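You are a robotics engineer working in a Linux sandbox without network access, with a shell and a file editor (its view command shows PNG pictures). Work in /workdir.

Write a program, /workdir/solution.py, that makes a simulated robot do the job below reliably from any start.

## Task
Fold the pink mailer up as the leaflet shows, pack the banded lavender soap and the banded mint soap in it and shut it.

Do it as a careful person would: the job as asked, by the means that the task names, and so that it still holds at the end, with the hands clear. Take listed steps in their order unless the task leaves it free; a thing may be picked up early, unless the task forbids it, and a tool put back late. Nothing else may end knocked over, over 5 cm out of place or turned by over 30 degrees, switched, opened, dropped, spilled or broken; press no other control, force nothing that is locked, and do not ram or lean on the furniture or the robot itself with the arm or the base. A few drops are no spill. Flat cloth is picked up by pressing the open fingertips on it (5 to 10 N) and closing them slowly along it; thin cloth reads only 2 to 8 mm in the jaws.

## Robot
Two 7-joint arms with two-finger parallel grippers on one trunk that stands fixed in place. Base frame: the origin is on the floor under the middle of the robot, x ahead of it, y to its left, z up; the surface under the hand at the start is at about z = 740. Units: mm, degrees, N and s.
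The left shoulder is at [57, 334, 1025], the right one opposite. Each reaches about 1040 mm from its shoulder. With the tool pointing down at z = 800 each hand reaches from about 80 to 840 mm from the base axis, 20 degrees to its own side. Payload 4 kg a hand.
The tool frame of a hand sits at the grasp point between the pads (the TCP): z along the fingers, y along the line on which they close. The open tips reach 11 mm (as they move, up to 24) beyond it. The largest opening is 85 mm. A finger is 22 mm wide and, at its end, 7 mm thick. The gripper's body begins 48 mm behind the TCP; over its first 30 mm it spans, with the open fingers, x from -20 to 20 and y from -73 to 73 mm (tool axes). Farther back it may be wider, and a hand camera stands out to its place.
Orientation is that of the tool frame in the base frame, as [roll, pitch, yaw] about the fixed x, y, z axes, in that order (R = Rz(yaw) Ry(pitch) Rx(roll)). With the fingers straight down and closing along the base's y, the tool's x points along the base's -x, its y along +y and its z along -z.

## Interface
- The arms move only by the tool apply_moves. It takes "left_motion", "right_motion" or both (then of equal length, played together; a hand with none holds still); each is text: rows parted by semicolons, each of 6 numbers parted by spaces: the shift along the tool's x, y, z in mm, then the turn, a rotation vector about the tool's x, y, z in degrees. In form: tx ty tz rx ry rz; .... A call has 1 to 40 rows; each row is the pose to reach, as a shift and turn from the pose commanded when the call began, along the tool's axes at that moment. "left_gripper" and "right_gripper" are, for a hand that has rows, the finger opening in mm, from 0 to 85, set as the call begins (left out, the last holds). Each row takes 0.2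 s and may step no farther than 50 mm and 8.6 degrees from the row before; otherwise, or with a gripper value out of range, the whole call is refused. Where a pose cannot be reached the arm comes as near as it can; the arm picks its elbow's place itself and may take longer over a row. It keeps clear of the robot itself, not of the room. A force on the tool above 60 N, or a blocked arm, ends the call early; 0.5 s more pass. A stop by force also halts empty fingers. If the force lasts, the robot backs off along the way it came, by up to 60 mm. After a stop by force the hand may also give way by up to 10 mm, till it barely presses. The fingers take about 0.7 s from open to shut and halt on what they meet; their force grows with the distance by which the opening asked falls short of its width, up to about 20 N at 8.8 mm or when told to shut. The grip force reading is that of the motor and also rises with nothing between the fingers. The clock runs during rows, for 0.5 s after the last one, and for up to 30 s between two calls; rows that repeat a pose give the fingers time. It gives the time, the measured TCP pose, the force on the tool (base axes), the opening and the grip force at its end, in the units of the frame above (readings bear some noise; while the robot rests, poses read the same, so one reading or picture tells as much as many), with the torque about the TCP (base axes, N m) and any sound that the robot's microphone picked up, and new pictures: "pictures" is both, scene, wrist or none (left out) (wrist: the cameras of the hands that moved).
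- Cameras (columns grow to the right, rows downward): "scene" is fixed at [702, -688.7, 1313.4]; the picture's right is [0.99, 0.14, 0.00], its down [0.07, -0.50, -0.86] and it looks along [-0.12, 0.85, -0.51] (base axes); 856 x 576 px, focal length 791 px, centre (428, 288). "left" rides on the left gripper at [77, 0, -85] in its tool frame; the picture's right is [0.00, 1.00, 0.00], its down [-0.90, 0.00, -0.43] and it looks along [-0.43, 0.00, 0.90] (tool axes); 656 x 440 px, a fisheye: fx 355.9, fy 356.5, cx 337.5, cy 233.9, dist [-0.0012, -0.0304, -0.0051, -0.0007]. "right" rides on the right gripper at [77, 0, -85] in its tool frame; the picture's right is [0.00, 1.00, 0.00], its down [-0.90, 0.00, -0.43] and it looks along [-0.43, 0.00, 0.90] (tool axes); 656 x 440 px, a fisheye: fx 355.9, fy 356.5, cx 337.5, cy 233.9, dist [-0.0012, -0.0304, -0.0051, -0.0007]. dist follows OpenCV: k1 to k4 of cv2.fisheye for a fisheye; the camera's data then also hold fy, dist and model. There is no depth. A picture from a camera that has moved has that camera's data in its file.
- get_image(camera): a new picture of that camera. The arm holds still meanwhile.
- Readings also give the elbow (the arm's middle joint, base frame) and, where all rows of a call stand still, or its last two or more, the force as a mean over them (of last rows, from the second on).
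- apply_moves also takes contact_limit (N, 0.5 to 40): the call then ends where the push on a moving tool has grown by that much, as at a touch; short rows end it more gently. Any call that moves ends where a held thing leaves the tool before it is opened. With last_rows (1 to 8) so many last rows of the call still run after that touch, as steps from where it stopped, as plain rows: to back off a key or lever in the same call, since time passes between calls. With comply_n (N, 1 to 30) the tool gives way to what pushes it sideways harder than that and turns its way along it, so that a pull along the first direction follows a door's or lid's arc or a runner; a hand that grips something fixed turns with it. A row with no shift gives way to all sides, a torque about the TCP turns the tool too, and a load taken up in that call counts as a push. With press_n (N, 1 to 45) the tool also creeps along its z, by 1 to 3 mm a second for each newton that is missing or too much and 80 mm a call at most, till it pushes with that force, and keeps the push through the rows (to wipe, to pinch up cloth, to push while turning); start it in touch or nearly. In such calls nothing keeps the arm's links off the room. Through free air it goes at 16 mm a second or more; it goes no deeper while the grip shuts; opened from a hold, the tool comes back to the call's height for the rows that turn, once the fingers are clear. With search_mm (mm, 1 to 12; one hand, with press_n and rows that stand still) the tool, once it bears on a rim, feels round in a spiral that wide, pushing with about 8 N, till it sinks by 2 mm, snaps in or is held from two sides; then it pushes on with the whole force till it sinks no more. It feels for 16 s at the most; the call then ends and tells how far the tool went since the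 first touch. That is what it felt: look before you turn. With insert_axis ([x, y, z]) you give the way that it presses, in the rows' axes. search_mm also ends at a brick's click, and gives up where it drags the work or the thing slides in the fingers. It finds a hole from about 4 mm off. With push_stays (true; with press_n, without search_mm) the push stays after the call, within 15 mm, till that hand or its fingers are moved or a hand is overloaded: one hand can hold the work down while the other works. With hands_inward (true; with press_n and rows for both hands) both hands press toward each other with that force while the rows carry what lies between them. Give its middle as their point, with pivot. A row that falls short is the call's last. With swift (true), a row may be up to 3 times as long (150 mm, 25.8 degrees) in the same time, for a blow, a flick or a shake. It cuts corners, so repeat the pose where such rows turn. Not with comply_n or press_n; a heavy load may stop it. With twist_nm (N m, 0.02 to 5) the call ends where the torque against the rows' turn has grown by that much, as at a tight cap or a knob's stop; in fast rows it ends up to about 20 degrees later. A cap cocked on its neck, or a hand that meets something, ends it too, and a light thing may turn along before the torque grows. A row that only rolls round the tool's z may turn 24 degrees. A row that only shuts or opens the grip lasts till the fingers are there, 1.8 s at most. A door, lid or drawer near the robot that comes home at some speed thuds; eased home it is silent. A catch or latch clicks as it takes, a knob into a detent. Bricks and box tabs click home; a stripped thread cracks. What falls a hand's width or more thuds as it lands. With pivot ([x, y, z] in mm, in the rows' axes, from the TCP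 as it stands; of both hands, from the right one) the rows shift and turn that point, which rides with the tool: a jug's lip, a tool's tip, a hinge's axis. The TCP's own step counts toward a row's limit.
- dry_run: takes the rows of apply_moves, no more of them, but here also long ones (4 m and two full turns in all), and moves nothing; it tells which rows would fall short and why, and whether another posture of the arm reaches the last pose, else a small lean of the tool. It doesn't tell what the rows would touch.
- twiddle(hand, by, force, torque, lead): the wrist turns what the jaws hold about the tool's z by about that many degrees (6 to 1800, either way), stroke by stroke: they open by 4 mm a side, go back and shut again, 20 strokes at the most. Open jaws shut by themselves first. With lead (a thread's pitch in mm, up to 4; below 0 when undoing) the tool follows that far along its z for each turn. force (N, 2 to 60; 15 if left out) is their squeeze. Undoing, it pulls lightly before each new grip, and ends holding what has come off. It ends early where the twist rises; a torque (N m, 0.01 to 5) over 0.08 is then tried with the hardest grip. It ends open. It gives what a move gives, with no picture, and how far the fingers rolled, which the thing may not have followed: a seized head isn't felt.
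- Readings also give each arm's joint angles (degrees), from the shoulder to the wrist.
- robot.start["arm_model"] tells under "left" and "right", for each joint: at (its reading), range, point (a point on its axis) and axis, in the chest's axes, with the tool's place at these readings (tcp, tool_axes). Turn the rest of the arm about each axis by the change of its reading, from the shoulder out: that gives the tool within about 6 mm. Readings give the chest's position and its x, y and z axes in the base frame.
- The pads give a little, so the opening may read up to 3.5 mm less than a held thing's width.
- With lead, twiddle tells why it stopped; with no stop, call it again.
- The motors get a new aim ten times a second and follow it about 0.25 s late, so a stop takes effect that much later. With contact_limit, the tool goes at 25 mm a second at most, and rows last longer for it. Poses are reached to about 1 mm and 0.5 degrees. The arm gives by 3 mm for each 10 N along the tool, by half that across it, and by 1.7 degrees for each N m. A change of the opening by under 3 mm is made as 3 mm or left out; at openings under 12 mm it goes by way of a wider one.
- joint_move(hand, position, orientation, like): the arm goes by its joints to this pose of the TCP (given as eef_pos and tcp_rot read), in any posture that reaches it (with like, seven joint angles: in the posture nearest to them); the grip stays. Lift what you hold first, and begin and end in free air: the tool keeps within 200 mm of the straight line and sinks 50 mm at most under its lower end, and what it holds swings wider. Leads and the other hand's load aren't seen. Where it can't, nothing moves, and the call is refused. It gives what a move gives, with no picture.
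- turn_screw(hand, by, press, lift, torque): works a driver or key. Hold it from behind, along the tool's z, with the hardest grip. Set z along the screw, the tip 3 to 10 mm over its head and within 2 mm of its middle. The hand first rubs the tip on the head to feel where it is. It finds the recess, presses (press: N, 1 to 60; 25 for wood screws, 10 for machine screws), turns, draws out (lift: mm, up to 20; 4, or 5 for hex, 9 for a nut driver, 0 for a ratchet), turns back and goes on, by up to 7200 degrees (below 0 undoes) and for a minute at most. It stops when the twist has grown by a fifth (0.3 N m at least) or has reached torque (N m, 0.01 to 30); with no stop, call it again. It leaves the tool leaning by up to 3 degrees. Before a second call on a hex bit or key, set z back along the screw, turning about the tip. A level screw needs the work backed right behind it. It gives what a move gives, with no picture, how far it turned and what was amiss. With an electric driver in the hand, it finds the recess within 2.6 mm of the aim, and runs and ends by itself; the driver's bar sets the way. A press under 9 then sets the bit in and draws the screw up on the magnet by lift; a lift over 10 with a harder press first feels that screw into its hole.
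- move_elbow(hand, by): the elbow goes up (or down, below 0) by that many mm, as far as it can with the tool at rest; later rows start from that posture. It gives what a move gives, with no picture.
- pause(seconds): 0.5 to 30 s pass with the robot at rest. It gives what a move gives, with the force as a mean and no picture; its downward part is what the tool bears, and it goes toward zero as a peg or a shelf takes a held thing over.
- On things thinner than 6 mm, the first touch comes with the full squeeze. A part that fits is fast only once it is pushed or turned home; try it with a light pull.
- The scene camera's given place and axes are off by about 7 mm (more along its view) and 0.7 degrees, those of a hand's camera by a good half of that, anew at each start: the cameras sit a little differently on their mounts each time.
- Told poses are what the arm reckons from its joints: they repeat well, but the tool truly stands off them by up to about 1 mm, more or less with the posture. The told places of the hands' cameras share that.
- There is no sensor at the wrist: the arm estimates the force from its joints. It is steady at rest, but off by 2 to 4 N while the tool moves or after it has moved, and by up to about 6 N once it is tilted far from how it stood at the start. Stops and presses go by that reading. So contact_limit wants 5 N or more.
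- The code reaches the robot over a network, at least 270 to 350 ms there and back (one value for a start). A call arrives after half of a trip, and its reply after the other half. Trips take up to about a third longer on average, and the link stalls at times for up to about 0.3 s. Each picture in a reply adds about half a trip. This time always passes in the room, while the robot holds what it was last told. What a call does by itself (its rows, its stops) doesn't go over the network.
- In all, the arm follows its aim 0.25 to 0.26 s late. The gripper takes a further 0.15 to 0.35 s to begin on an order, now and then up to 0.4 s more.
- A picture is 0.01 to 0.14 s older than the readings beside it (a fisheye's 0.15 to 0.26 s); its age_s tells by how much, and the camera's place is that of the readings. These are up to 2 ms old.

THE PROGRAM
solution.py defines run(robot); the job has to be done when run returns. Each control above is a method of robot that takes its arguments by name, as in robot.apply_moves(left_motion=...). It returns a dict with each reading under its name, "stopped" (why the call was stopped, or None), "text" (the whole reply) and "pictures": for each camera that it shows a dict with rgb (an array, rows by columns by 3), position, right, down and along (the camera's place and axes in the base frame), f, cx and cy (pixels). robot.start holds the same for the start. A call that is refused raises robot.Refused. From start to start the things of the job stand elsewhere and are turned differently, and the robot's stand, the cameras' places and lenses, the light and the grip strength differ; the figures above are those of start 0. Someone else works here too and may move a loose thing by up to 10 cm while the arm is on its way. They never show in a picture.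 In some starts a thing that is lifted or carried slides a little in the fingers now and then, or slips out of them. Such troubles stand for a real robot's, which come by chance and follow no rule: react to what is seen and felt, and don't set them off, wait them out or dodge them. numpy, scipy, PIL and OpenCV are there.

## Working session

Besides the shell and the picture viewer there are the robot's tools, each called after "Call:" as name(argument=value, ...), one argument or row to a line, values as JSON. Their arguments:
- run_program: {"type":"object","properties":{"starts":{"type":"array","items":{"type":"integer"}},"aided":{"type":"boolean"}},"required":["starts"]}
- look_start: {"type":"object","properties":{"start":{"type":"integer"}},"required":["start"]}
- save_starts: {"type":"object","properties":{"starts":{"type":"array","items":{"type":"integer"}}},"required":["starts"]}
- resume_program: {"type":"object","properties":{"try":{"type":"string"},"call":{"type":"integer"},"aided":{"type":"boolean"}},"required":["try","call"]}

Start 0 reads:
time_s: 0.0
left_eef_pos: [464.2, 282.4, 1017.1]
left_tcp_rot: [180.0, 0.0, 180.0]
left_force: [0.0, 0.0, 0.0]
left_torque: [0.0, 0.0, 0.0]
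left_grip_width: 85.0
left_grasp_force: 0.1
left_joint angles: [-39.7, 33.4, -75.2, 92.6, 32.8, 79.7, 140.8]
left_elbow: [228.1, 482.9, 1379.1]
right_eef_pos: [510.2, -189.7, 1045.2]
right_tcp_rot: [180.0, 0.1, 179.8]
right_force: [0.0, 0.0, 0.0]
right_torque: [0.0, 0.0, 0.0]
right_grip_width: 85.0
right_grasp_force: 0.1
right_joint angles: [-14.5, 32.3, -55.6, 76.8, 26.4, 84.1, 140.5]
right_elbow: [271.1, -393.1, 1383.2]
chest position: [0.1, 0.2, 1024.8]
chest axes: [[1.0, 0.0002, 0.0], [-0.0002, 1.0, 0.0], [0.0, 0.0, 1.0]]
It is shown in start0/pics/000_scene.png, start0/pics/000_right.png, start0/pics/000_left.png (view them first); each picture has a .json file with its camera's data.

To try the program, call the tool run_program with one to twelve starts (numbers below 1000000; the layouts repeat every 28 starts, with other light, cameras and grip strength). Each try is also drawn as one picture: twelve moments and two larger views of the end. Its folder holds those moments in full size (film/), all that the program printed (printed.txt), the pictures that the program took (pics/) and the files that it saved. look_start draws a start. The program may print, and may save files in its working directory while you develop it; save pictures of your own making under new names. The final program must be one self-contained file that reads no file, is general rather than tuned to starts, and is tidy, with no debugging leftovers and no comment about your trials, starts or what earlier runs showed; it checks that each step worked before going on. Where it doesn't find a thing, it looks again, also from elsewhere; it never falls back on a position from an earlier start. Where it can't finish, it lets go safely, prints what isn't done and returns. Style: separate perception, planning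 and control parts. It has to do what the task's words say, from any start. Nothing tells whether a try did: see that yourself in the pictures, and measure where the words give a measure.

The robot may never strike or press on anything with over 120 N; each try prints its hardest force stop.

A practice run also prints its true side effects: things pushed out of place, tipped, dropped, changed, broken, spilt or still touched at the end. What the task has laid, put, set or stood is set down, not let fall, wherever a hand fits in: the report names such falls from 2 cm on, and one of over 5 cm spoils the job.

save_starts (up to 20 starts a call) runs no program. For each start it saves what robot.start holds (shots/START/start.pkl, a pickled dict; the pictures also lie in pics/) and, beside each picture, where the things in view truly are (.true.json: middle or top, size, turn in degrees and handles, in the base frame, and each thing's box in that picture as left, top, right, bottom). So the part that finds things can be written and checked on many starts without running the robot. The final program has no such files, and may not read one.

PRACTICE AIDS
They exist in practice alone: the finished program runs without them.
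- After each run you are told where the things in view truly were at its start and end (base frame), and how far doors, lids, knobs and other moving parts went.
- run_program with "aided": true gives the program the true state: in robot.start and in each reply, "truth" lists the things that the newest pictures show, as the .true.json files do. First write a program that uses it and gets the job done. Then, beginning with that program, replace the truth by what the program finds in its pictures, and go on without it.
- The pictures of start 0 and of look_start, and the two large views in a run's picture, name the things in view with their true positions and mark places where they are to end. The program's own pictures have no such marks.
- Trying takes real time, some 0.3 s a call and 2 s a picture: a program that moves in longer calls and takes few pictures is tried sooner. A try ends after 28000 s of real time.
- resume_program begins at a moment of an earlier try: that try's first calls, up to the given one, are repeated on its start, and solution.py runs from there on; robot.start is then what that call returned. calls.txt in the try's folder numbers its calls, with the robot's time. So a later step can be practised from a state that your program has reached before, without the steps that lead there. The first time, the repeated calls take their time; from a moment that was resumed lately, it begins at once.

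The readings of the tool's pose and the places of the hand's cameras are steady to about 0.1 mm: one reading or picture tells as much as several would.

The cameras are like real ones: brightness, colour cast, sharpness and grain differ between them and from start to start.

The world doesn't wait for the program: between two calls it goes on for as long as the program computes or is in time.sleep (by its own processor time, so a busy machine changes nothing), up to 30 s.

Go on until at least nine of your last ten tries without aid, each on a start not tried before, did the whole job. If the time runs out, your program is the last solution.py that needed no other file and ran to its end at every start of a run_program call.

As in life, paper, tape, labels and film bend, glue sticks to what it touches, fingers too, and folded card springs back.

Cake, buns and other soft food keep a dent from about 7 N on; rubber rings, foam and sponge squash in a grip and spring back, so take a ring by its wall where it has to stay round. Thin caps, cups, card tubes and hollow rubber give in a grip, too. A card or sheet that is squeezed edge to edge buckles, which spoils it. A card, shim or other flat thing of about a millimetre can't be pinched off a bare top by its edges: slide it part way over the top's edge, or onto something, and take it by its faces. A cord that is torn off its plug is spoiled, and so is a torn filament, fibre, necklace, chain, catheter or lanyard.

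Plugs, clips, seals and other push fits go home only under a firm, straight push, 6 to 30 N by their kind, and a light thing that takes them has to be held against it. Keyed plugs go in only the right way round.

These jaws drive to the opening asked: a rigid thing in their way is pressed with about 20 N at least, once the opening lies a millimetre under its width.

```bash
cd /workdir; ls -laR . | head -50; for f in start0/pics/*.json; do echo $f; cat $f; echo; done; nproc; free -g; python3 -V
```

```text
.:
total 16
drwxr-xr-x  4 agent agent 4096 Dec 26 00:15 .
drwxr-xr-x 22 root  root  4096 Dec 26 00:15 ..
drwxr-xr-x  2 agent agent 4096 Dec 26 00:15 pics
drwxr-xr-x  3 agent agent 4096 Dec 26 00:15 start0

./pics:
total 8
drwxr-xr-x 2 agent agent 4096 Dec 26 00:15 .
drwxr-xr-x 4 agent agent 4096 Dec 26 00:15 ..

./start0:
total 12
drwxr-xr-x 3 agent agent 4096 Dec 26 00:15 .
drwxr-xr-x 4 agent agent 4096 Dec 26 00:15 ..
drwxr-xr-x 2 agent agent 4096 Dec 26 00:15 pics

./start0/pics:
total 1420
drwxr-xr-x 2 agent agent   4096 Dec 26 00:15 .
drwxr-xr-x 3 agent agent   4096 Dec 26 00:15 ..
-rw-r--r-- 1 agent agent    271 Jan  1  1970 000_left.json
-rw-r--r-- 1 agent agent 427203 Jan  1  1970 000_left.png
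-rw-r--r-- 1 agent agent    270 Jan  1  1970 000_right.json
-rw-r--r-- 1 agent agent 397448 Jan  1  1970 000_right.png
-rw-r--r-- 1 agent agent    195 Jan  1  1970 000_scene.json
-rw-r--r-- 1 agent agent 600115 Jan  1  1970 000_scene.png
start0/pics/000_left.json
{"position": [386.4, 282.5, 1103.5], "right": [-0.0014, 1.0, 0.0019], "down": [0.9032, 0.0003, 0.4292], "along": [0.4292, 0.0024, -0.9032], "f": 355.9, "cx": 337.5, "cy": 233.9, "fy": 356.5, "dist": [-0.0012, -0.0304, -0.0051, -0.0007], "model": "fisheye", "age_s": 0.17}
start0/pics/000_right.json
{"position": [432.6, -190.1, 1130.1], "right": [0.0015, 1.0, 0.002], "down": [0.9024, -0.0022, 0.431], "along": [0.431, 0.0011, -0.9024], "f": 355.9, "cx": 337.5, "cy": 233.9, "fy": 356.5, "dist": [-0.0012, -0.0304, -0.0051, -0.0007], "model": "fisheye", "age_s": 0.229}
start0/pics/000_scene.json
{"position": [702.0, -688.7, 1313.4], "right": [0.9901, 0.1403, 0.0], "down": [0.0709, -0.5005, -0.8628], "along": [-0.121, 0.8543, -0.5055], "f": 791.3, "cx": 428.0, "cy": 288.0, "age_s": 0.108}
2
               total        used        free      shared  buff/cache   available
Mem:               3           0           3           0           0           3
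Swap:              0           0           0
Python 3.13.15
```

View /workdir/start0/pics/000_scene.png

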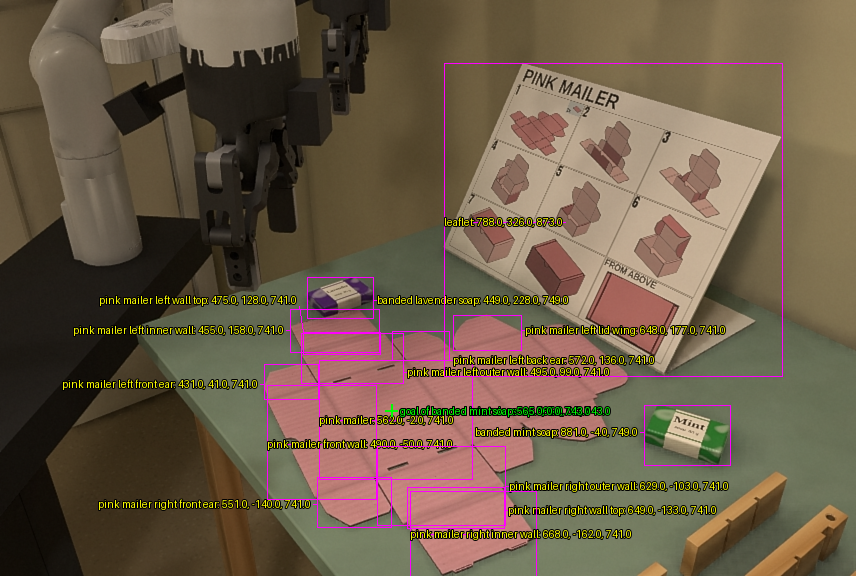

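View /workdir/start0/pics/000_right.png

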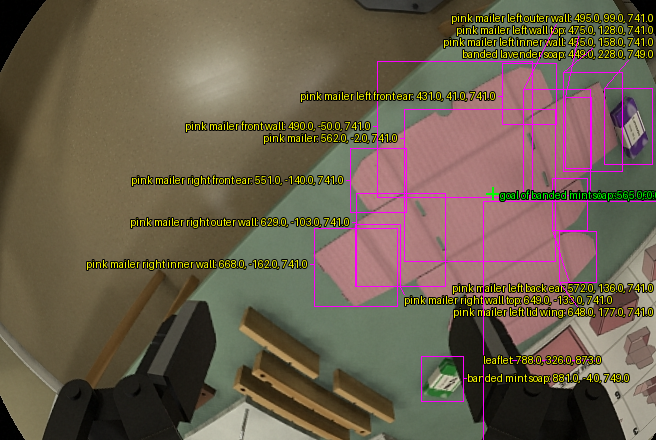

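View /workdir/start0/pics/000_left.png

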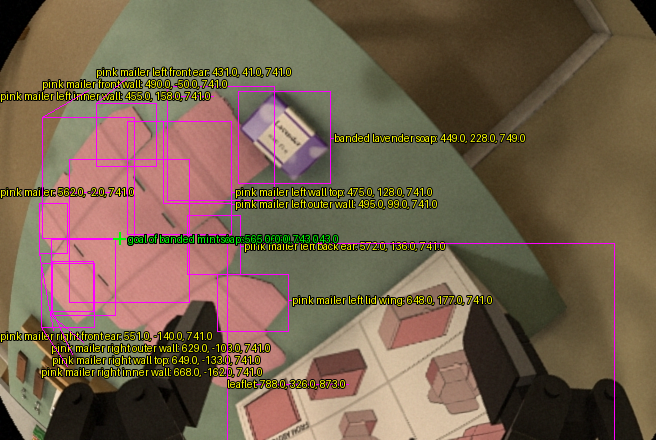

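Call:
save_starts(
  starts=[0,1,2,3,4,5,6,7,8,9,10,11,12,13,14,15,16,17,18,19],
)

```text
shots/0: start.pkl, pics/000_scene.true.json, pics/000_right.true.json, pics/000_left.true.json
shots/1: start.pkl, pics/000_scene.true.json, pics/000_right.true.json, pics/000_left.true.json
shots/2: start.pkl, pics/000_scene.true.json, pics/000_right.true.json, pics/000_left.true.json
shots/3: start.pkl, pics/000_scene.true.json, pics/000_right.true.json, pics/000_left.true.json
shots/4: start.pkl, pics/000_scene.true.json, pics/000_right.true.json, pics/000_left.true.json
shots/5: start.pkl, pics/000_scene.true.json, pics/000_right.true.json, pics/000_left.true.json
shots/6: start.pkl, pics/000_scene.true.json, pics/000_right.true.json, pics/000_left.true.json
shots/7: start.pkl, pics/000_scene.true.json, pics/000_right.true.json, pics/000_left.true.json
shots/8: start.pkl, pics/000_scene.true.json, pics/000_right.true.json, pics/000_left.true.json
shots/9: start.pkl, pics/000_scene.true.json, pics/000_right.true.json, pics/000_left.true.json
shots/10: start.pkl, pics/000_scene.true.json, pics/000_right.true.json, pics/000_left.true.json
shots/11: start.pkl, pics/000_scene.true.json, pics/000_right.true.json, pics/000_left.true.json
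shots/12: start.pkl, pics/000_scene.true.json, pics/000_right.true.json, pics/000_left.true.json
shots/13: start.pkl, pics/000_scene.true.json, pics/000_right.true.json, pics/000_left.true.json
shots/14: start.pkl, pics/000_scene.true.json, pics/000_right.true.json, pics/000_left.true.json
shots/15: start.pkl, pics/000_scene.true.json, pics/000_right.true.json, pics/000_left.true.json
shots/16: start.pkl, pics/000_scene.true.json, pics/000_right.true.json, pics/000_left.true.json
shots/17: start.pkl, pics/000_scene.true.json, pics/000_right.true.json, pics/000_left.true.json
shots/18: start.pkl, pics/000_scene.true.json, pics/000_right.true.json, pics/000_left.true.json
shots/19: start.pkl, pics/000_scene.true.json, pics/000_right.true.json, pics/000_left.true.json
```

Call:
save_starts(
  starts=[20,21,22,23,24,25,26,27],
)

```text
shots/20: start.pkl, pics/000_scene.true.json, pics/000_right.true.json, pics/000_left.true.json
shots/21: start.pkl, pics/000_scene.true.json, pics/000_right.true.json, pics/000_left.true.json
shots/22: start.pkl, pics/000_scene.true.json, pics/000_right.true.json, pics/000_left.true.json
shots/23: start.pkl, pics/000_scene.true.json, pics/000_right.true.json, pics/000_left.true.json
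shots/24: start.pkl, pics/000_scene.true.json, pics/000_right.true.json, pics/000_left.true.json
shots/25: start.pkl, pics/000_scene.true.json, pics/000_right.true.json, pics/000_left.true.json
shots/26: start.pkl, pics/000_scene.true.json, pics/000_right.true.json, pics/000_left.true.json
shots/27: start.pkl, pics/000_scene.true.json, pics/000_right.true.json, pics/000_left.true.json
```

```bash
cd /workdir; ls -la shots/0 shots/0/pics; cat shots/0/pics/000_scene.true.json; echo; python3 -c "
import pickle
d=pickle.load(open('shots/0/start.pkl','rb'))
for k,v in d.items():
    if k!='pictures': print(k, v)
print({k:(list(v.keys())) for k,v in d['pictures'].items()})
"; pip list 2>/dev/null
```

```text
shots/0:
total 3156
drwxr-xr-x  3 agent agent    4096 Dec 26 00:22 .
drwxr-xr-x 30 agent agent    4096 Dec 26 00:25 ..
drwxr-xr-x  2 agent agent    4096 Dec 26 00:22 pics
-rw-r--r--  1 agent agent 3215814 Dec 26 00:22 start.pkl

shots/0/pics:
total 1412
drwxr-xr-x 2 agent agent   4096 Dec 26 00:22 .
drwxr-xr-x 3 agent agent   4096 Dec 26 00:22 ..
-rw-r--r-- 1 agent agent    271 Jan  1  1970 000_left.json
-rw-r--r-- 1 agent agent 423730 Jan  1  1970 000_left.png
-rw-r--r-- 1 agent agent   3395 Jan  1  1970 000_left.true.json
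-rw-r--r-- 1 agent agent    270 Jan  1  1970 000_right.json
-rw-r--r-- 1 agent agent 382461 Jan  1  1970 000_right.png
-rw-r--r-- 1 agent agent   3430 Jan  1  1970 000_right.true.json
-rw-r--r-- 1 agent agent    195 Jan  1  1970 000_scene.json
-rw-r--r-- 1 agent agent 601267 Jan  1  1970 000_scene.png
-rw-r--r-- 1 agent agent   3435 Jan  1  1970 000_scene.true.json
{"time_s": 0.0, "things": [{"name": "pink mailer", "centre": [562.0, -2.0, 741.0], "size": [176.0, 108.0, 3.0], "yaw": -56.0, "tilt": 0, "foot_top_z": [740.0, 743.0], "box": [319, 360, 472, 479]}, {"name": "banded lavender soap", "centre": [449.0, 228.0, 749.0], "size": [78.0, 50.0, 19.0], "yaw": 43.0, "tilt": 0, "foot_top_z": [740.0, 759.0], "box": [307, 277, 373, 318]}, {"name": "pink mailer inside", "top": [565.0, 0.0, 743.0], "size": [132.0, 81.0], "yaw": -56.0}, {"name": "banded mint soap", "centre": [881.0, -4.0, 749.0], "size": [78.0, 50.0, 19.0], "yaw": -21.0, "tilt": 0, "foot_top_z": [740.0, 759.0], "box": [644, 405, 730, 465]}, {"name": "pink mailer left inner wall", "centre": [455.0, 158.0, 741.0], "handles": [[442.0, 178.0, 741.0]], "moves": "turns", "axis": [0.83, 0.55, 0.0], "pivot": [473.0, 131.0, 741.0], "now": 0.0, "shut_open": [90.0, 0.0], "box": [290, 309, 379, 352]}, {"name": "pink mailer right front ear", "centre": [551.0, -140.0, 741.0], "handles": [[564.0, -153.0, 741.0]], "moves": "turns", "axis": [-0.83, -0.55, 0.0], "pivot": [536.0, -121.0, 741.0], "now": -0.0, "shut_open": [90.0, 0.0], "box": [317, 477, 391, 527]}, {"name": "pink mailer left wall top", "centre": [475.0, 128.0, 741.0], "moves": "turns", "axis": [0.83, 0.55, 0.0], "pivot": [477.0, 126.0, 741.0], "now": 0.0, "shut_open": [90.0, 0.0], "box": [303, 332, 380, 354]}, {"name": "pink mailer left back ear", "centre": [572.0, 136.0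, 741.0], "handles": [[559.0, 149.0, 741.0]], "moves": "turns", "axis": [0.83, 0.55, 0.0], "pivot": [587.0, 117.0, 741.0], "now": 0.0, "shut_open": [90.0, 0.0], "box": [392, 331, 449, 360]}, {"name": "pink mailer left outer wall", "centre": [495.0, 99.0, 741.0], "moves": "turns", "axis": [0.83, 0.55, 0.0], "pivot": [513.0, 71.0, 741.0], "now": -0.0, "shut_open": [90.0, 0.0], "box": [301, 333, 403, 383]}, {"name": "pink mailer front wall", "centre": [490.0, -50.0, 741.0], "moves": "turns", "axis": [-0.55, 0.83, 0.0], "pivot": [517.0, -32.0, 741.0], "now": 0.0, "shut_open": [90.0, 0.0], "box": [267, 385, 376, 499]}, {"name": "pink mailer right outer wall", "centre": [629.0, -103.0, 741.0], "moves": "turns", "axis": [-0.83, -0.55, 0.0], "pivot": [611.0, -76.0, 741.0], "now": -0.0, "shut_open": [90.0, 0.0], "box": [377, 446, 505, 525]}, {"name": "pink mailer right wall top", "centre": [649.0, -133.0, 741.0], "moves": "turns", "axis": [-0.83, -0.55, 0.0], "pivot": [647.0, -130.0, 741.0], "now": 0.0, "shut_open": [90.0, 0.0], "box": [407, 487, 504, 528]}, {"name": "pink mailer right inner wall", "centre": [668.0, -162.0, 741.0], "handles": [[682.0, -182.0, 741.0]], "moves": "turns", "axis": [-0.83, -0.55, 0.0], "pivot": [650.0, -135.0, 741.0], "now": 0.0, "shut_open": [90.0, 0.0], "box": [410, 491, 536, 576]}, {"name": "pink mailer left lid wing", "centre": [648.0, 177.0, 741.0], "handles": [[644.0, 203.0, 741.0]], "moves": "turns", "axis": [0.83, 0.55, 0.0], "pivot": [660.0, 156.0, 741.0], "now": 0.0, "shut_open": [90.0, 0.0], "box": [453, 315, 521, 350]}, {"name": "pink mailer left front ear", "centre": [431.0, 41.0, 741.0], "handles": [[424.0, 59.0, 741.0]], "moves": "turns", "axis": [0.83, 0.55, 0.0], "pivot": [442.0, 20.0, 741.0], "now": -0.0, "shut_open": [90.0, 0.0], "box":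 [264, 364, 318, 399]}, {"name": "leaflet", "centre": [788.0, 326.0, 873.0], "size": [420.0, 193.0, 265.0], "yaw": -44.0, "tilt": 0, "foot_top_z": [740.0, 1005.0], "box": [444, 63, 782, 376]}]}
stopped None
text time_s: 0.0
left_eef_pos: [464.2, 282.4, 1017.1]
left_tcp_rot: [180.0, 0.0, 180.0]
left_force: [0.0, 0.0, 0.0]
left_torque: [0.0, 0.0, 0.0]
left_grip_width: 85.0
left_grasp_force: 0.1
left_joint angles: [-39.7, 33.4, -75.2, 92.6, 32.8, 79.7, 140.8]
left_elbow: [228.1, 482.9, 1379.1]
right_eef_pos: [510.2, -189.7, 1045.2]
right_tcp_rot: [180.0, 0.1, 179.8]
right_force: [0.0, 0.0, 0.0]
right_torque: [0.0, 0.0, 0.0]
right_grip_width: 85.0
right_grasp_force: 0.1
right_joint angles: [-14.5, 32.3, -55.6, 76.8, 26.4, 84.1, 140.5]
right_elbow: [271.1, -393.1, 1383.2]
chest position: [0.1, 0.2, 1024.8]
chest axes: [[1.0, 0.0002, 0.0], [-0.0002, 1.0, 0.0], [0.0, 0.0, 1.0]]
time_s 0.0
left_eef_pos [464.2, 282.4, 1017.1]
left_tcp_rot [180.0, 0.0, 180.0]
left_force [0.0, 0.0, 0.0]
left_torque [0.0, 0.0, 0.0]
left_grip_width 85.0
left_grasp_force 0.1
left_joint angles [-39.7, 33.4, -75.2, 92.6, 32.8, 79.7, 140.8]
left_elbow [228.1, 482.9, 1379.1]
right_eef_pos [510.2, -189.7, 1045.2]
right_tcp_rot [180.0, 0.1, 179.8]
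right_force [0.0, 0.0, 0.0]
right_torque [0.0, 0.0, 0.0]
right_grip_width 85.0
right_grasp_force 0.1
right_joint angles [-14.5, 32.3, -55.6, 76.8, 26.4, 84.1, 140.5]
right_elbow [271.1, -393.1, 1383.2]
chest position [0.1, 0.2, 1024.8]
chest axes [[1.0, 0.0002, 0.0], [-0.0002, 1.0, 0.0], [0.0, 0.0, 1.0]]
arm_model {'left': {'at': [-39.74, 33.42, -75.18, 92.61, 32.79, 79.71, 140.78], 'range': [[-175.0, 175.0], [-126.0, 126.0], [-175.0, 175.0], [2.0, 145.0], [-175.0, 175.0], [-117.0, 117.0], [-175.0, 175.0]], 'point': [[60.0, 330.0, -128.4], [56.6, 334.1, 0.0], [141.6, 413.1, 175.6], [227.8, 482.6, 354.6], [383.7, 348.4, 320.7], [464.3, 282.3, 301.8], [464.3, 282.2, 134.4]], 'axis': [[0.0, 0.0, -1.0], [-0.6393, 0.769, 0.0], [0.4235, 0.3521, 0.8347], [0.457, 0.7125, -0.5324], [0.7621, -0.6224, -0.1787], [0.6326, 0.7745, 0.0005], [0.0003, 0.0004, -1.0]], 'slides': [False, False, False, False, False, False, False], 'tcp': [464.3, 282.3, -7.7], 'tool_axes': [[-1.0, 0.0004, -0.0003], [0.0004, 1.0, 0.0004], [0.0003, 0.0004, -1.0]]}, 'right': {'at': [-14.55, 32.27, -55.65, 76.78, 26.36, 84.13, 140.49], 'range': [[-175.0, 175.0], [-126.0, 126.0], [-175.0, 175.0], [2.0, 145.0], [-175.0, 175.0], [-117.0, 117.0], [-175.0, 175.0]], 'point': [[60.0, -330.0, -128.4], [58.7, -335.2, 0.0], [165.8, -369.6, 177.9], [271.1, -393.2, 358.6], [428.1, -257.2, 340.5], [509.5, -190.2, 330.0], [509.8, -190.0, 162.5]], 'axis': [[0.0, 0.0, 1.0], [0.2512, 0.9679, 0.0], [-0.5168, 0.1341, -0.8455], [-0.5339, 0.7215, 0.4408], [-0.7696, -0.6306, 0.0999], [-0.6339, 0.7734, -0.001], [-0.0025, -0.0008, 1.0]], 'slides': [False, False, False, False, False, False, False], 'tcp': [510.2, -189.9, 20.5], 'tool_axes': [[-1.0, 0.0031, -0.0025], [0.0031, 1.0, 0.0008], [0.0025, 0.0008, -1.0]]}}
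{'scene': ['position', 'right', 'down', 'along', 'f', 'cx', 'cy', 'age_s', 'rgb'], 'right': ['position', 'right', 'down', 'along', 'f', 'cx', 'cy', 'fy', 'dist', 'model', 'age_s', 'rgb'], 'left': ['position', 'right', 'down', 'along', 'f', 'cx', 'cy', 'fy', 'dist', 'model', 'age_s', 'rgb']}
```

```bash
cd /workdir; mkdir -p tmp; python3 -c "
import cv2,numpy as np
for g in range(4):
    ims=[cv2.imread(f'shots/{i}/pics/000_scene.png') if i<28 else np.zeros((576,856,3),np.uint8) for i in range(g*9,g*9+9)]
    ims=[cv2.putText(cv2.resize(im,(642,432)),str(g*9+i),(10,30),0,1,(0,255,255),2) for i,im in enumerate(ims)]
    cv2.imwrite(f'tmp/scenes{g}.png',np.vstack([np.hstack(ims[r*3:r*3+3]) for r in range(3)]))
"
```

```text
(no output)
```

View /workdir/tmp/scenes0.png

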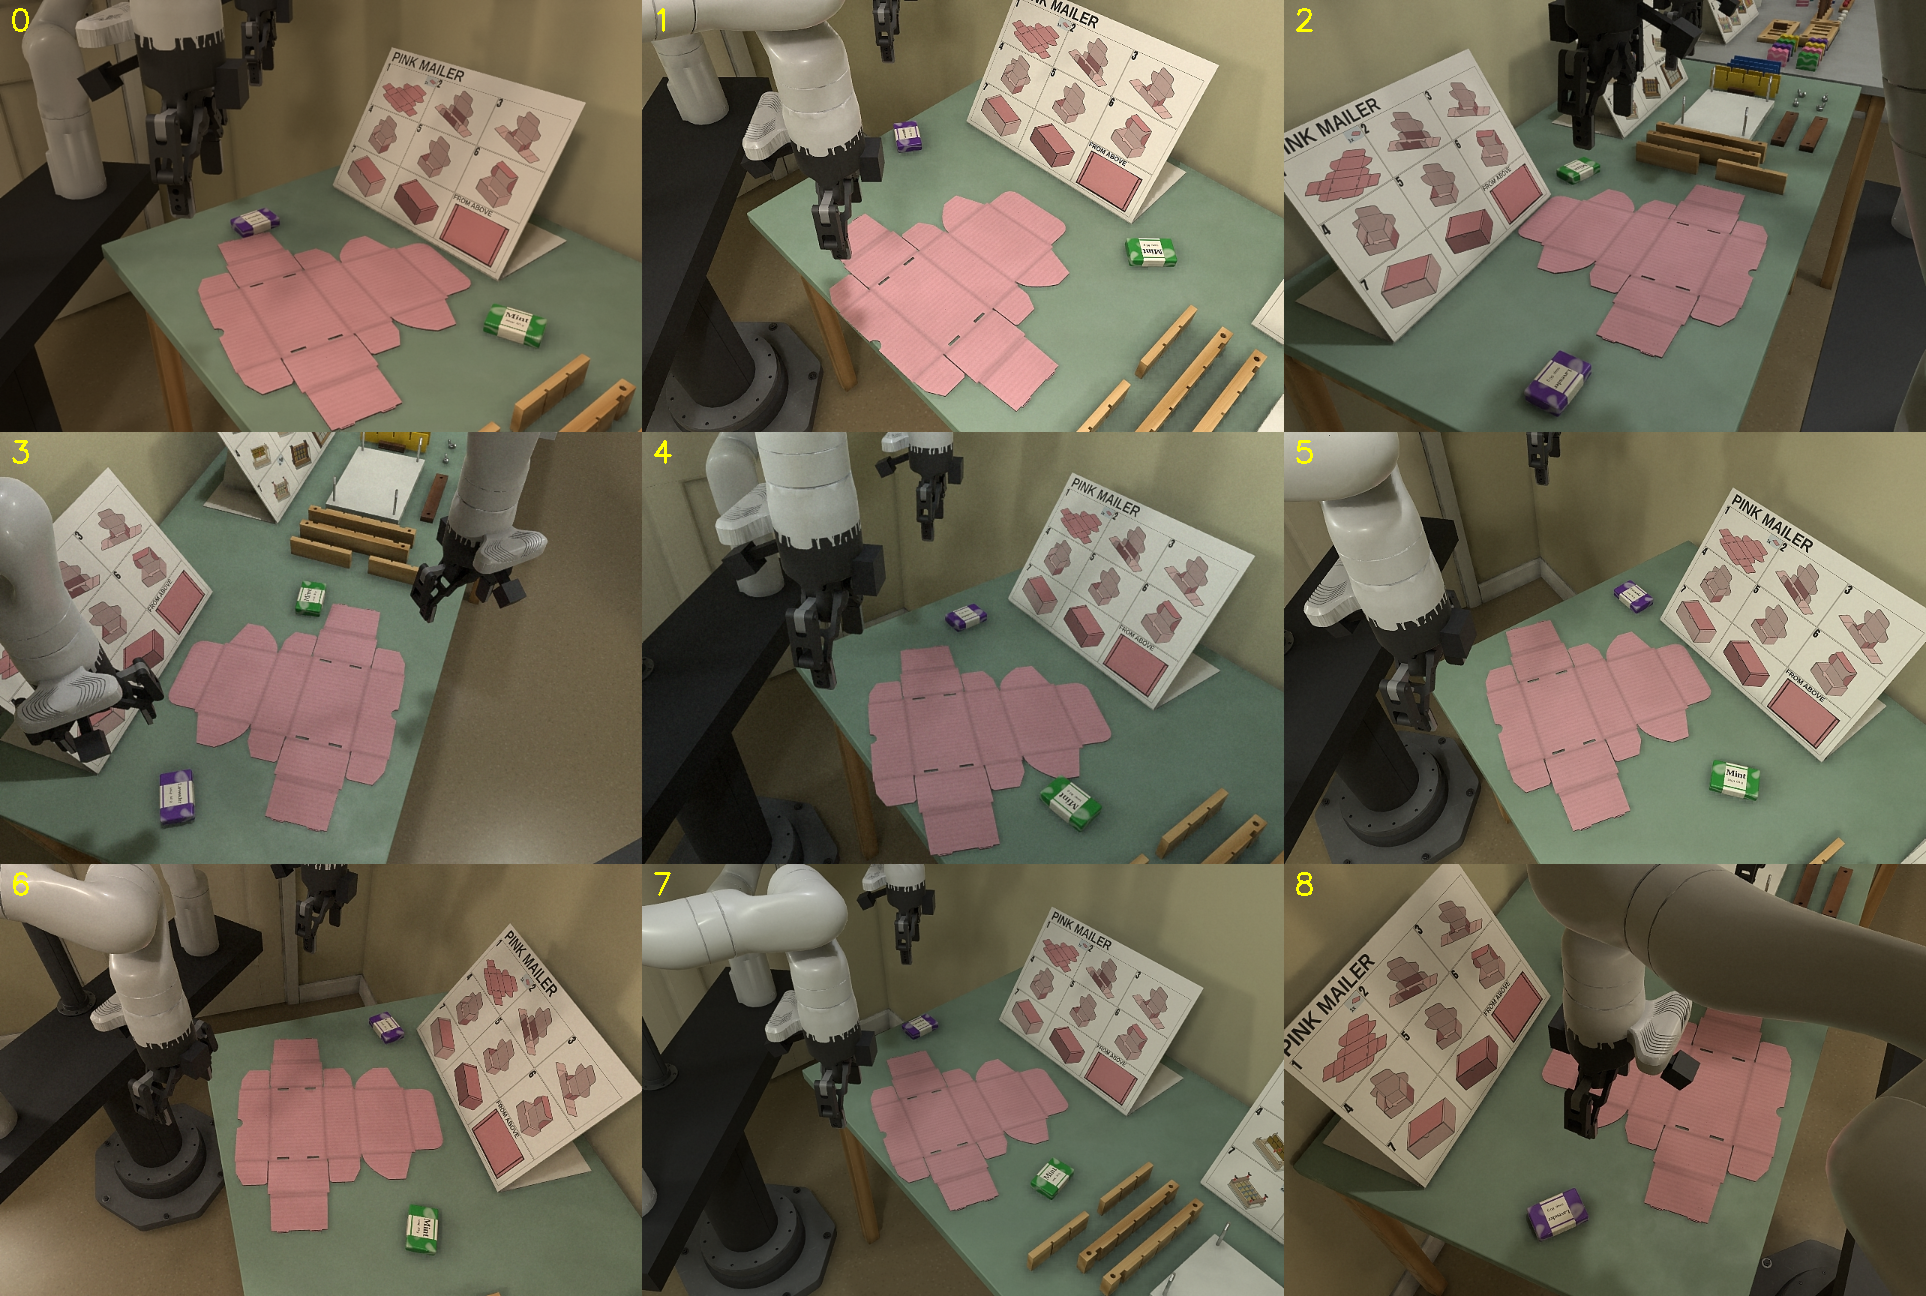

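View /workdir/tmp/scenes1.png

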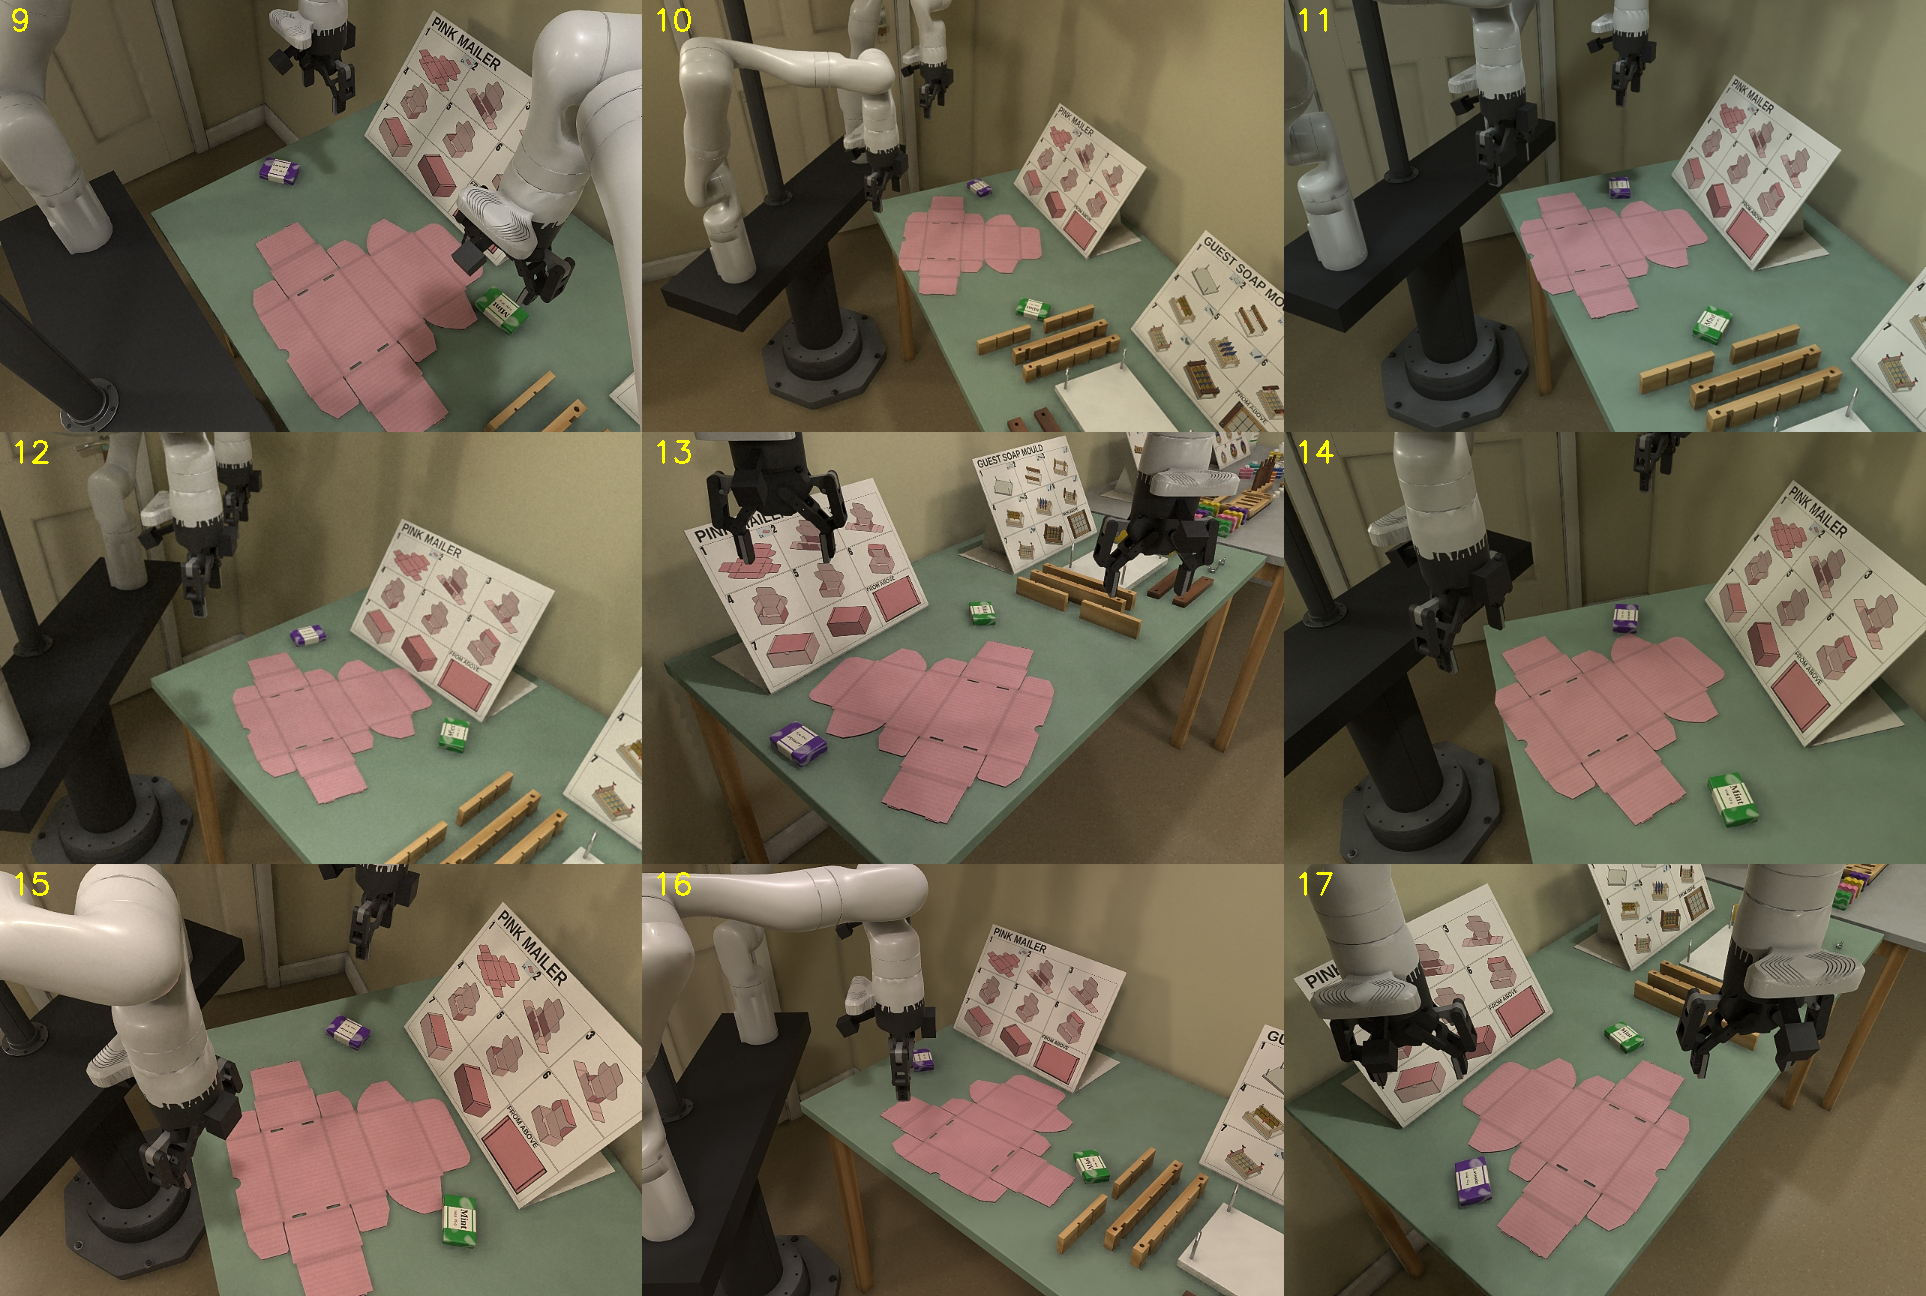

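View /workdir/tmp/scenes2.png

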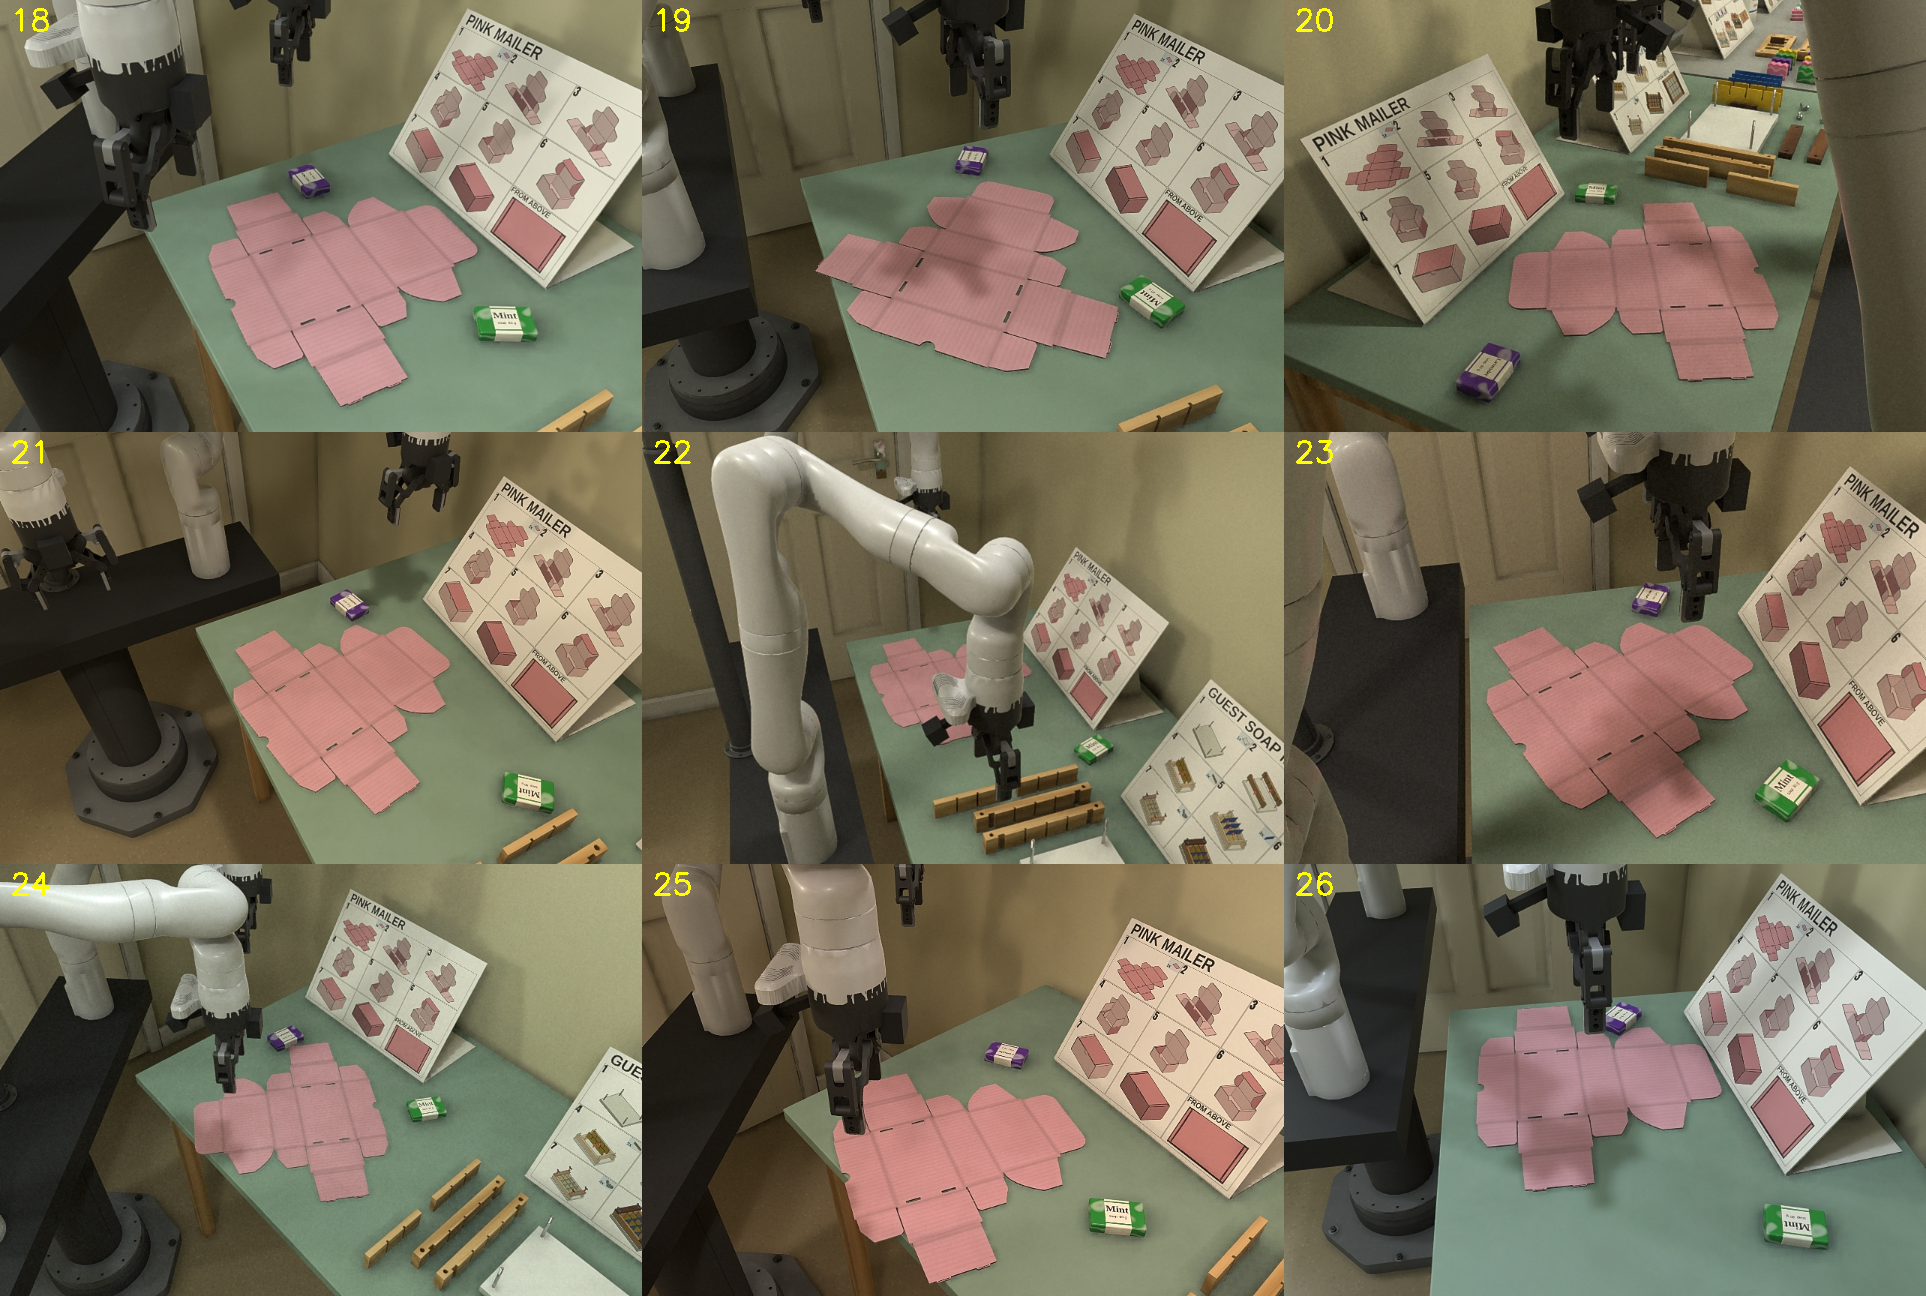

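```bash
cd /workdir; cat > tmp/tab.py <<'E'
import json,pickle,numpy as np
for s in range(28):
    T={}
    for c in ['scene','left','right']:
        for t in json.load(open(f'shots/{s}/pics/000_{c}.true.json'))['things']: T[t['name']]=t
    d=pickle.load(open(f'shots/{s}/start.pkl','rb'))
    def f(n):
        t=T.get(n); 
        return 'None' if t is None else f"{[int(v) for v in t['centre']]} {t.get('yaw')}"
    print(s,'M',f('pink mailer'),T['pink mailer']['size'],'L',f('banded lavender soap'),'Mi',f('banded mint soap'),'leaf',f('leaflet'), 'chest',d['chest position'])
names=set()
for s in range(28):
    for c in ['scene','left','right']:
        for t in json.load(open(f'shots/{s}/pics/000_{c}.true.json'))['things']: names.add(t['name'])
print(names)
E
python3 tmp/tab.py; python3 -c "
import cv2
im=cv2.imread('shots/25/pics/000_scene.png'); 
a=cv2.resize(im[60:460,540:856],None,fx=3,fy=3,interpolation=cv2.INTER_CUBIC)
im=cv2.imread('shots/2/pics/000_scene.png'); 
b=cv2.resize(im[60:460,0:360],None,fx=3,fy=3,interpolation=cv2.INTER_CUBIC)
import numpy as np
cv2.imwrite('tmp/a.png',np.hstack([a,b]))"
```

```text
0 M [562, -2, 741] -56.0 [176.0, 108.0, 3.0] L [449, 228, 749] 43.0 Mi [881, -4, 749] -21.0 leaf [788, 326, 873] -44.0 chest [0.1, 0.2, 1024.8]
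1 M [580, -161, 741] -43.0 [176.0, 108.0, 3.0] L [511, 240, 749] 102.0 Mi [954, -66, 749] 180.0 leaf None chest [0.0, -0.2, 1024.9]
2 M [403, -70, 741] -88.0 [176.0, 108.0, 3.0] L [446, 253, 749] 87.0 Mi [686, -225, 749] 72.0 leaf None chest [-0.0, 0.2, 1024.7]
3 M [570, -5, 741] -39.0 [176.0, 108.0, 3.0] L [510, 286, 749] 166.0 Mi [800, -71, 749] -35.0 leaf [821, 317, 873] -43.0 chest [-0.1, 0.0, 1024.8]
4 M [554, -45, 741] -70.0 [176.0, 108.0, 3.0] L [547, 275, 749] -136.0 Mi [770, -160, 749] 142.0 leaf None chest [0.1, 0.0, 1024.9]
5 M [552, -52, 741] -60.0 [176.0, 108.0, 3.0] L [648, 257, 749] -42.0 Mi [870, -145, 749] -5.0 leaf None chest [0.1, -0.1, 1024.8]
6 M [576, -24, 741] -58.0 [176.0, 108.0, 3.0] L [620, 296, 749] -34.0 Mi [877, -110, 749] -71.0 leaf None chest [0.1, 0.2, 1024.9]
7 M [596, -62, 741] -63.0 [176.0, 108.0, 3.0] L [511, 240, 749] 45.0 Mi [840, -193, 749] 57.0 leaf None chest [0.0, 0.1, 1024.8]
8 M [430, -81, 741] -85.0 [176.0, 108.0, 3.0] L [568, 215, 749] 49.0 Mi [749, -240, 749] -48.0 leaf None chest [-0.0, 0.1, 1024.7]
9 M [356, -108, 741] -92.0 [176.0, 108.0, 3.0] L [453, 244, 749] -52.0 Mi [593, -259, 749] 95.0 leaf None chest [-0.1, -0.0, 1024.8]
10 M [519, 8, 741] -70.0 [176.0, 108.0, 3.0] L [521, 294, 749] -33.0 Mi [846, -166, 749] -178.0 leaf None chest [0.0, -0.1, 1024.7]
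11 M [510, -92, 741] -48.0 [176.0, 108.0, 3.0] L [498, 163, 749] 116.0 Mi [840, -223, 749] 82.0 leaf None chest [0.0, 0.2, 1024.8]
12 M [617, -165, 741] -61.0 [176.0, 108.0, 3.0] L [595, 119, 749] -150.0 Mi [932, -185, 749] 78.0 leaf None chest [-0.1, -0.1, 1024.7]
13 M [579, 48, 741] -24.0 [176.0, 108.0, 3.0] L [509, 318, 749] 48.0 Mi [906, 4, 749] -177.0 leaf None chest [0.2, -0.1, 1024.9]
14 M [572, 15, 741] -28.0 [176.0, 108.0, 3.0] L [523, 285, 749] -67.0 Mi [857, -30, 749] -49.0 leaf None chest [0.1, -0.0, 1024.7]
15 M [572, 7, 741] -47.0 [176.0, 108.0, 3.0] L [512, 309, 749] 172.0 Mi [837, 33, 749] -72.0 leaf [825, 310, 873] -42.0 chest [-0.1, -0.1, 1024.7]
16 M [624, -133, 741] -39.0 [176.0, 108.0, 3.0] L [507, 186, 749] 100.0 Mi [861, -213, 749] 99.0 leaf None chest [-0.0, -0.1, 1024.9]
17 M [595, -34, 741] -40.0 [176.0, 108.0, 3.0] L [538, 186, 749] -169.0 Mi [865, -112, 749] -150.0 leaf None chest [0.0, -0.1, 1024.7]
18 M [570, -1, 741] -49.0 [176.0, 108.0, 3.0] L [509, 240, 749] 133.0 Mi [868, -20, 749] 13.0 leaf None chest [-0.0, -0.1, 1024.9]
19 M [455, -587, 741] -44.0 [176.0, 108.0, 3.0] L [605, -272, 749] 54.0 Mi [695, -720, 749] 105.0 leaf None chest [-0.0, 0.0, 1024.7]
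20 M [366, -92, 741] -62.0 [176.0, 108.0, 3.0] L [530, 225, 749] 92.0 Mi [608, -255, 749] -162.0 leaf None chest [0.2, 0.0, 1024.7]
21 M [558, 363, 741] 9.0 [176.0, 108.0, 3.0] L [343, 551, 749] 10.0 Mi [870, 585, 749] -133.0 leaf [609, 799, 873] -1.0 chest [0.1, 0.0, 1024.7]
22 M [391, 85, 741] -86.0 [176.0, 108.0, 3.0] L [627, 276, 749] -74.0 Mi [683, -276, 749] 19.0 leaf None chest [0.0, 0.0, 1024.9]
23 M [356, -12, 741] -66.0 [176.0, 108.0, 3.0] L [515, 246, 749] 57.0 Mi [585, -204, 749] 36.0 leaf None chest [-0.2, 0.0, 1024.7]
24 M [674, 11, 741] 103.0 [176.0, 108.0, 3.0] L [565, 241, 749] 38.0 Mi [897, 29, 749] 16.0 leaf None chest [-0.0, -0.0, 1024.8]
25 M [520, -45, 741] -66.0 [176.0, 108.0, 3.0] L [664, 242, 749] 161.0 Mi [828, -148, 749] -3.0 leaf None chest [-0.0, 0.0, 1024.8]
26 M [405, -385, 741] -91.0 [176.0, 108.0, 3.0] L [553, -229, 749] 46.0 Mi [695, -726, 749] 162.0 leaf None chest [0.2, -0.1, 1024.8]
27 M [603, -130, 741] -16.0 [176.0, 108.0, 3.0] L [530, 140, 749] -142.0 Mi [895, -185, 749] -123.0 leaf None chest [-0.2, 0.1, 1025.0]
{'pink mailer front wall', 'clamp bar', 'leaflet', 'pink mailer right lid wing', 'long mould wall', 'pink mailer right front ear', 'pink mailer right outer wall', 'mould base', 'pink mailer lid', 'pink mailer left lid wing', 'pink mailer inside', 'banded mint soap', 'pink mailer left back ear', 'short mould wall', 'banded lavender soap', 'pink mailer right wall top', 'pink mailer', 'pink mailer left inner wall', 'pink mailer left outer wall', 'pink mailer right back ear', 'pink mailer left wall top', 'pink mailer tuck flap', 'pink mailer left front ear', 'pink mailer right inner wall', 'pink mailer back wall'}
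```

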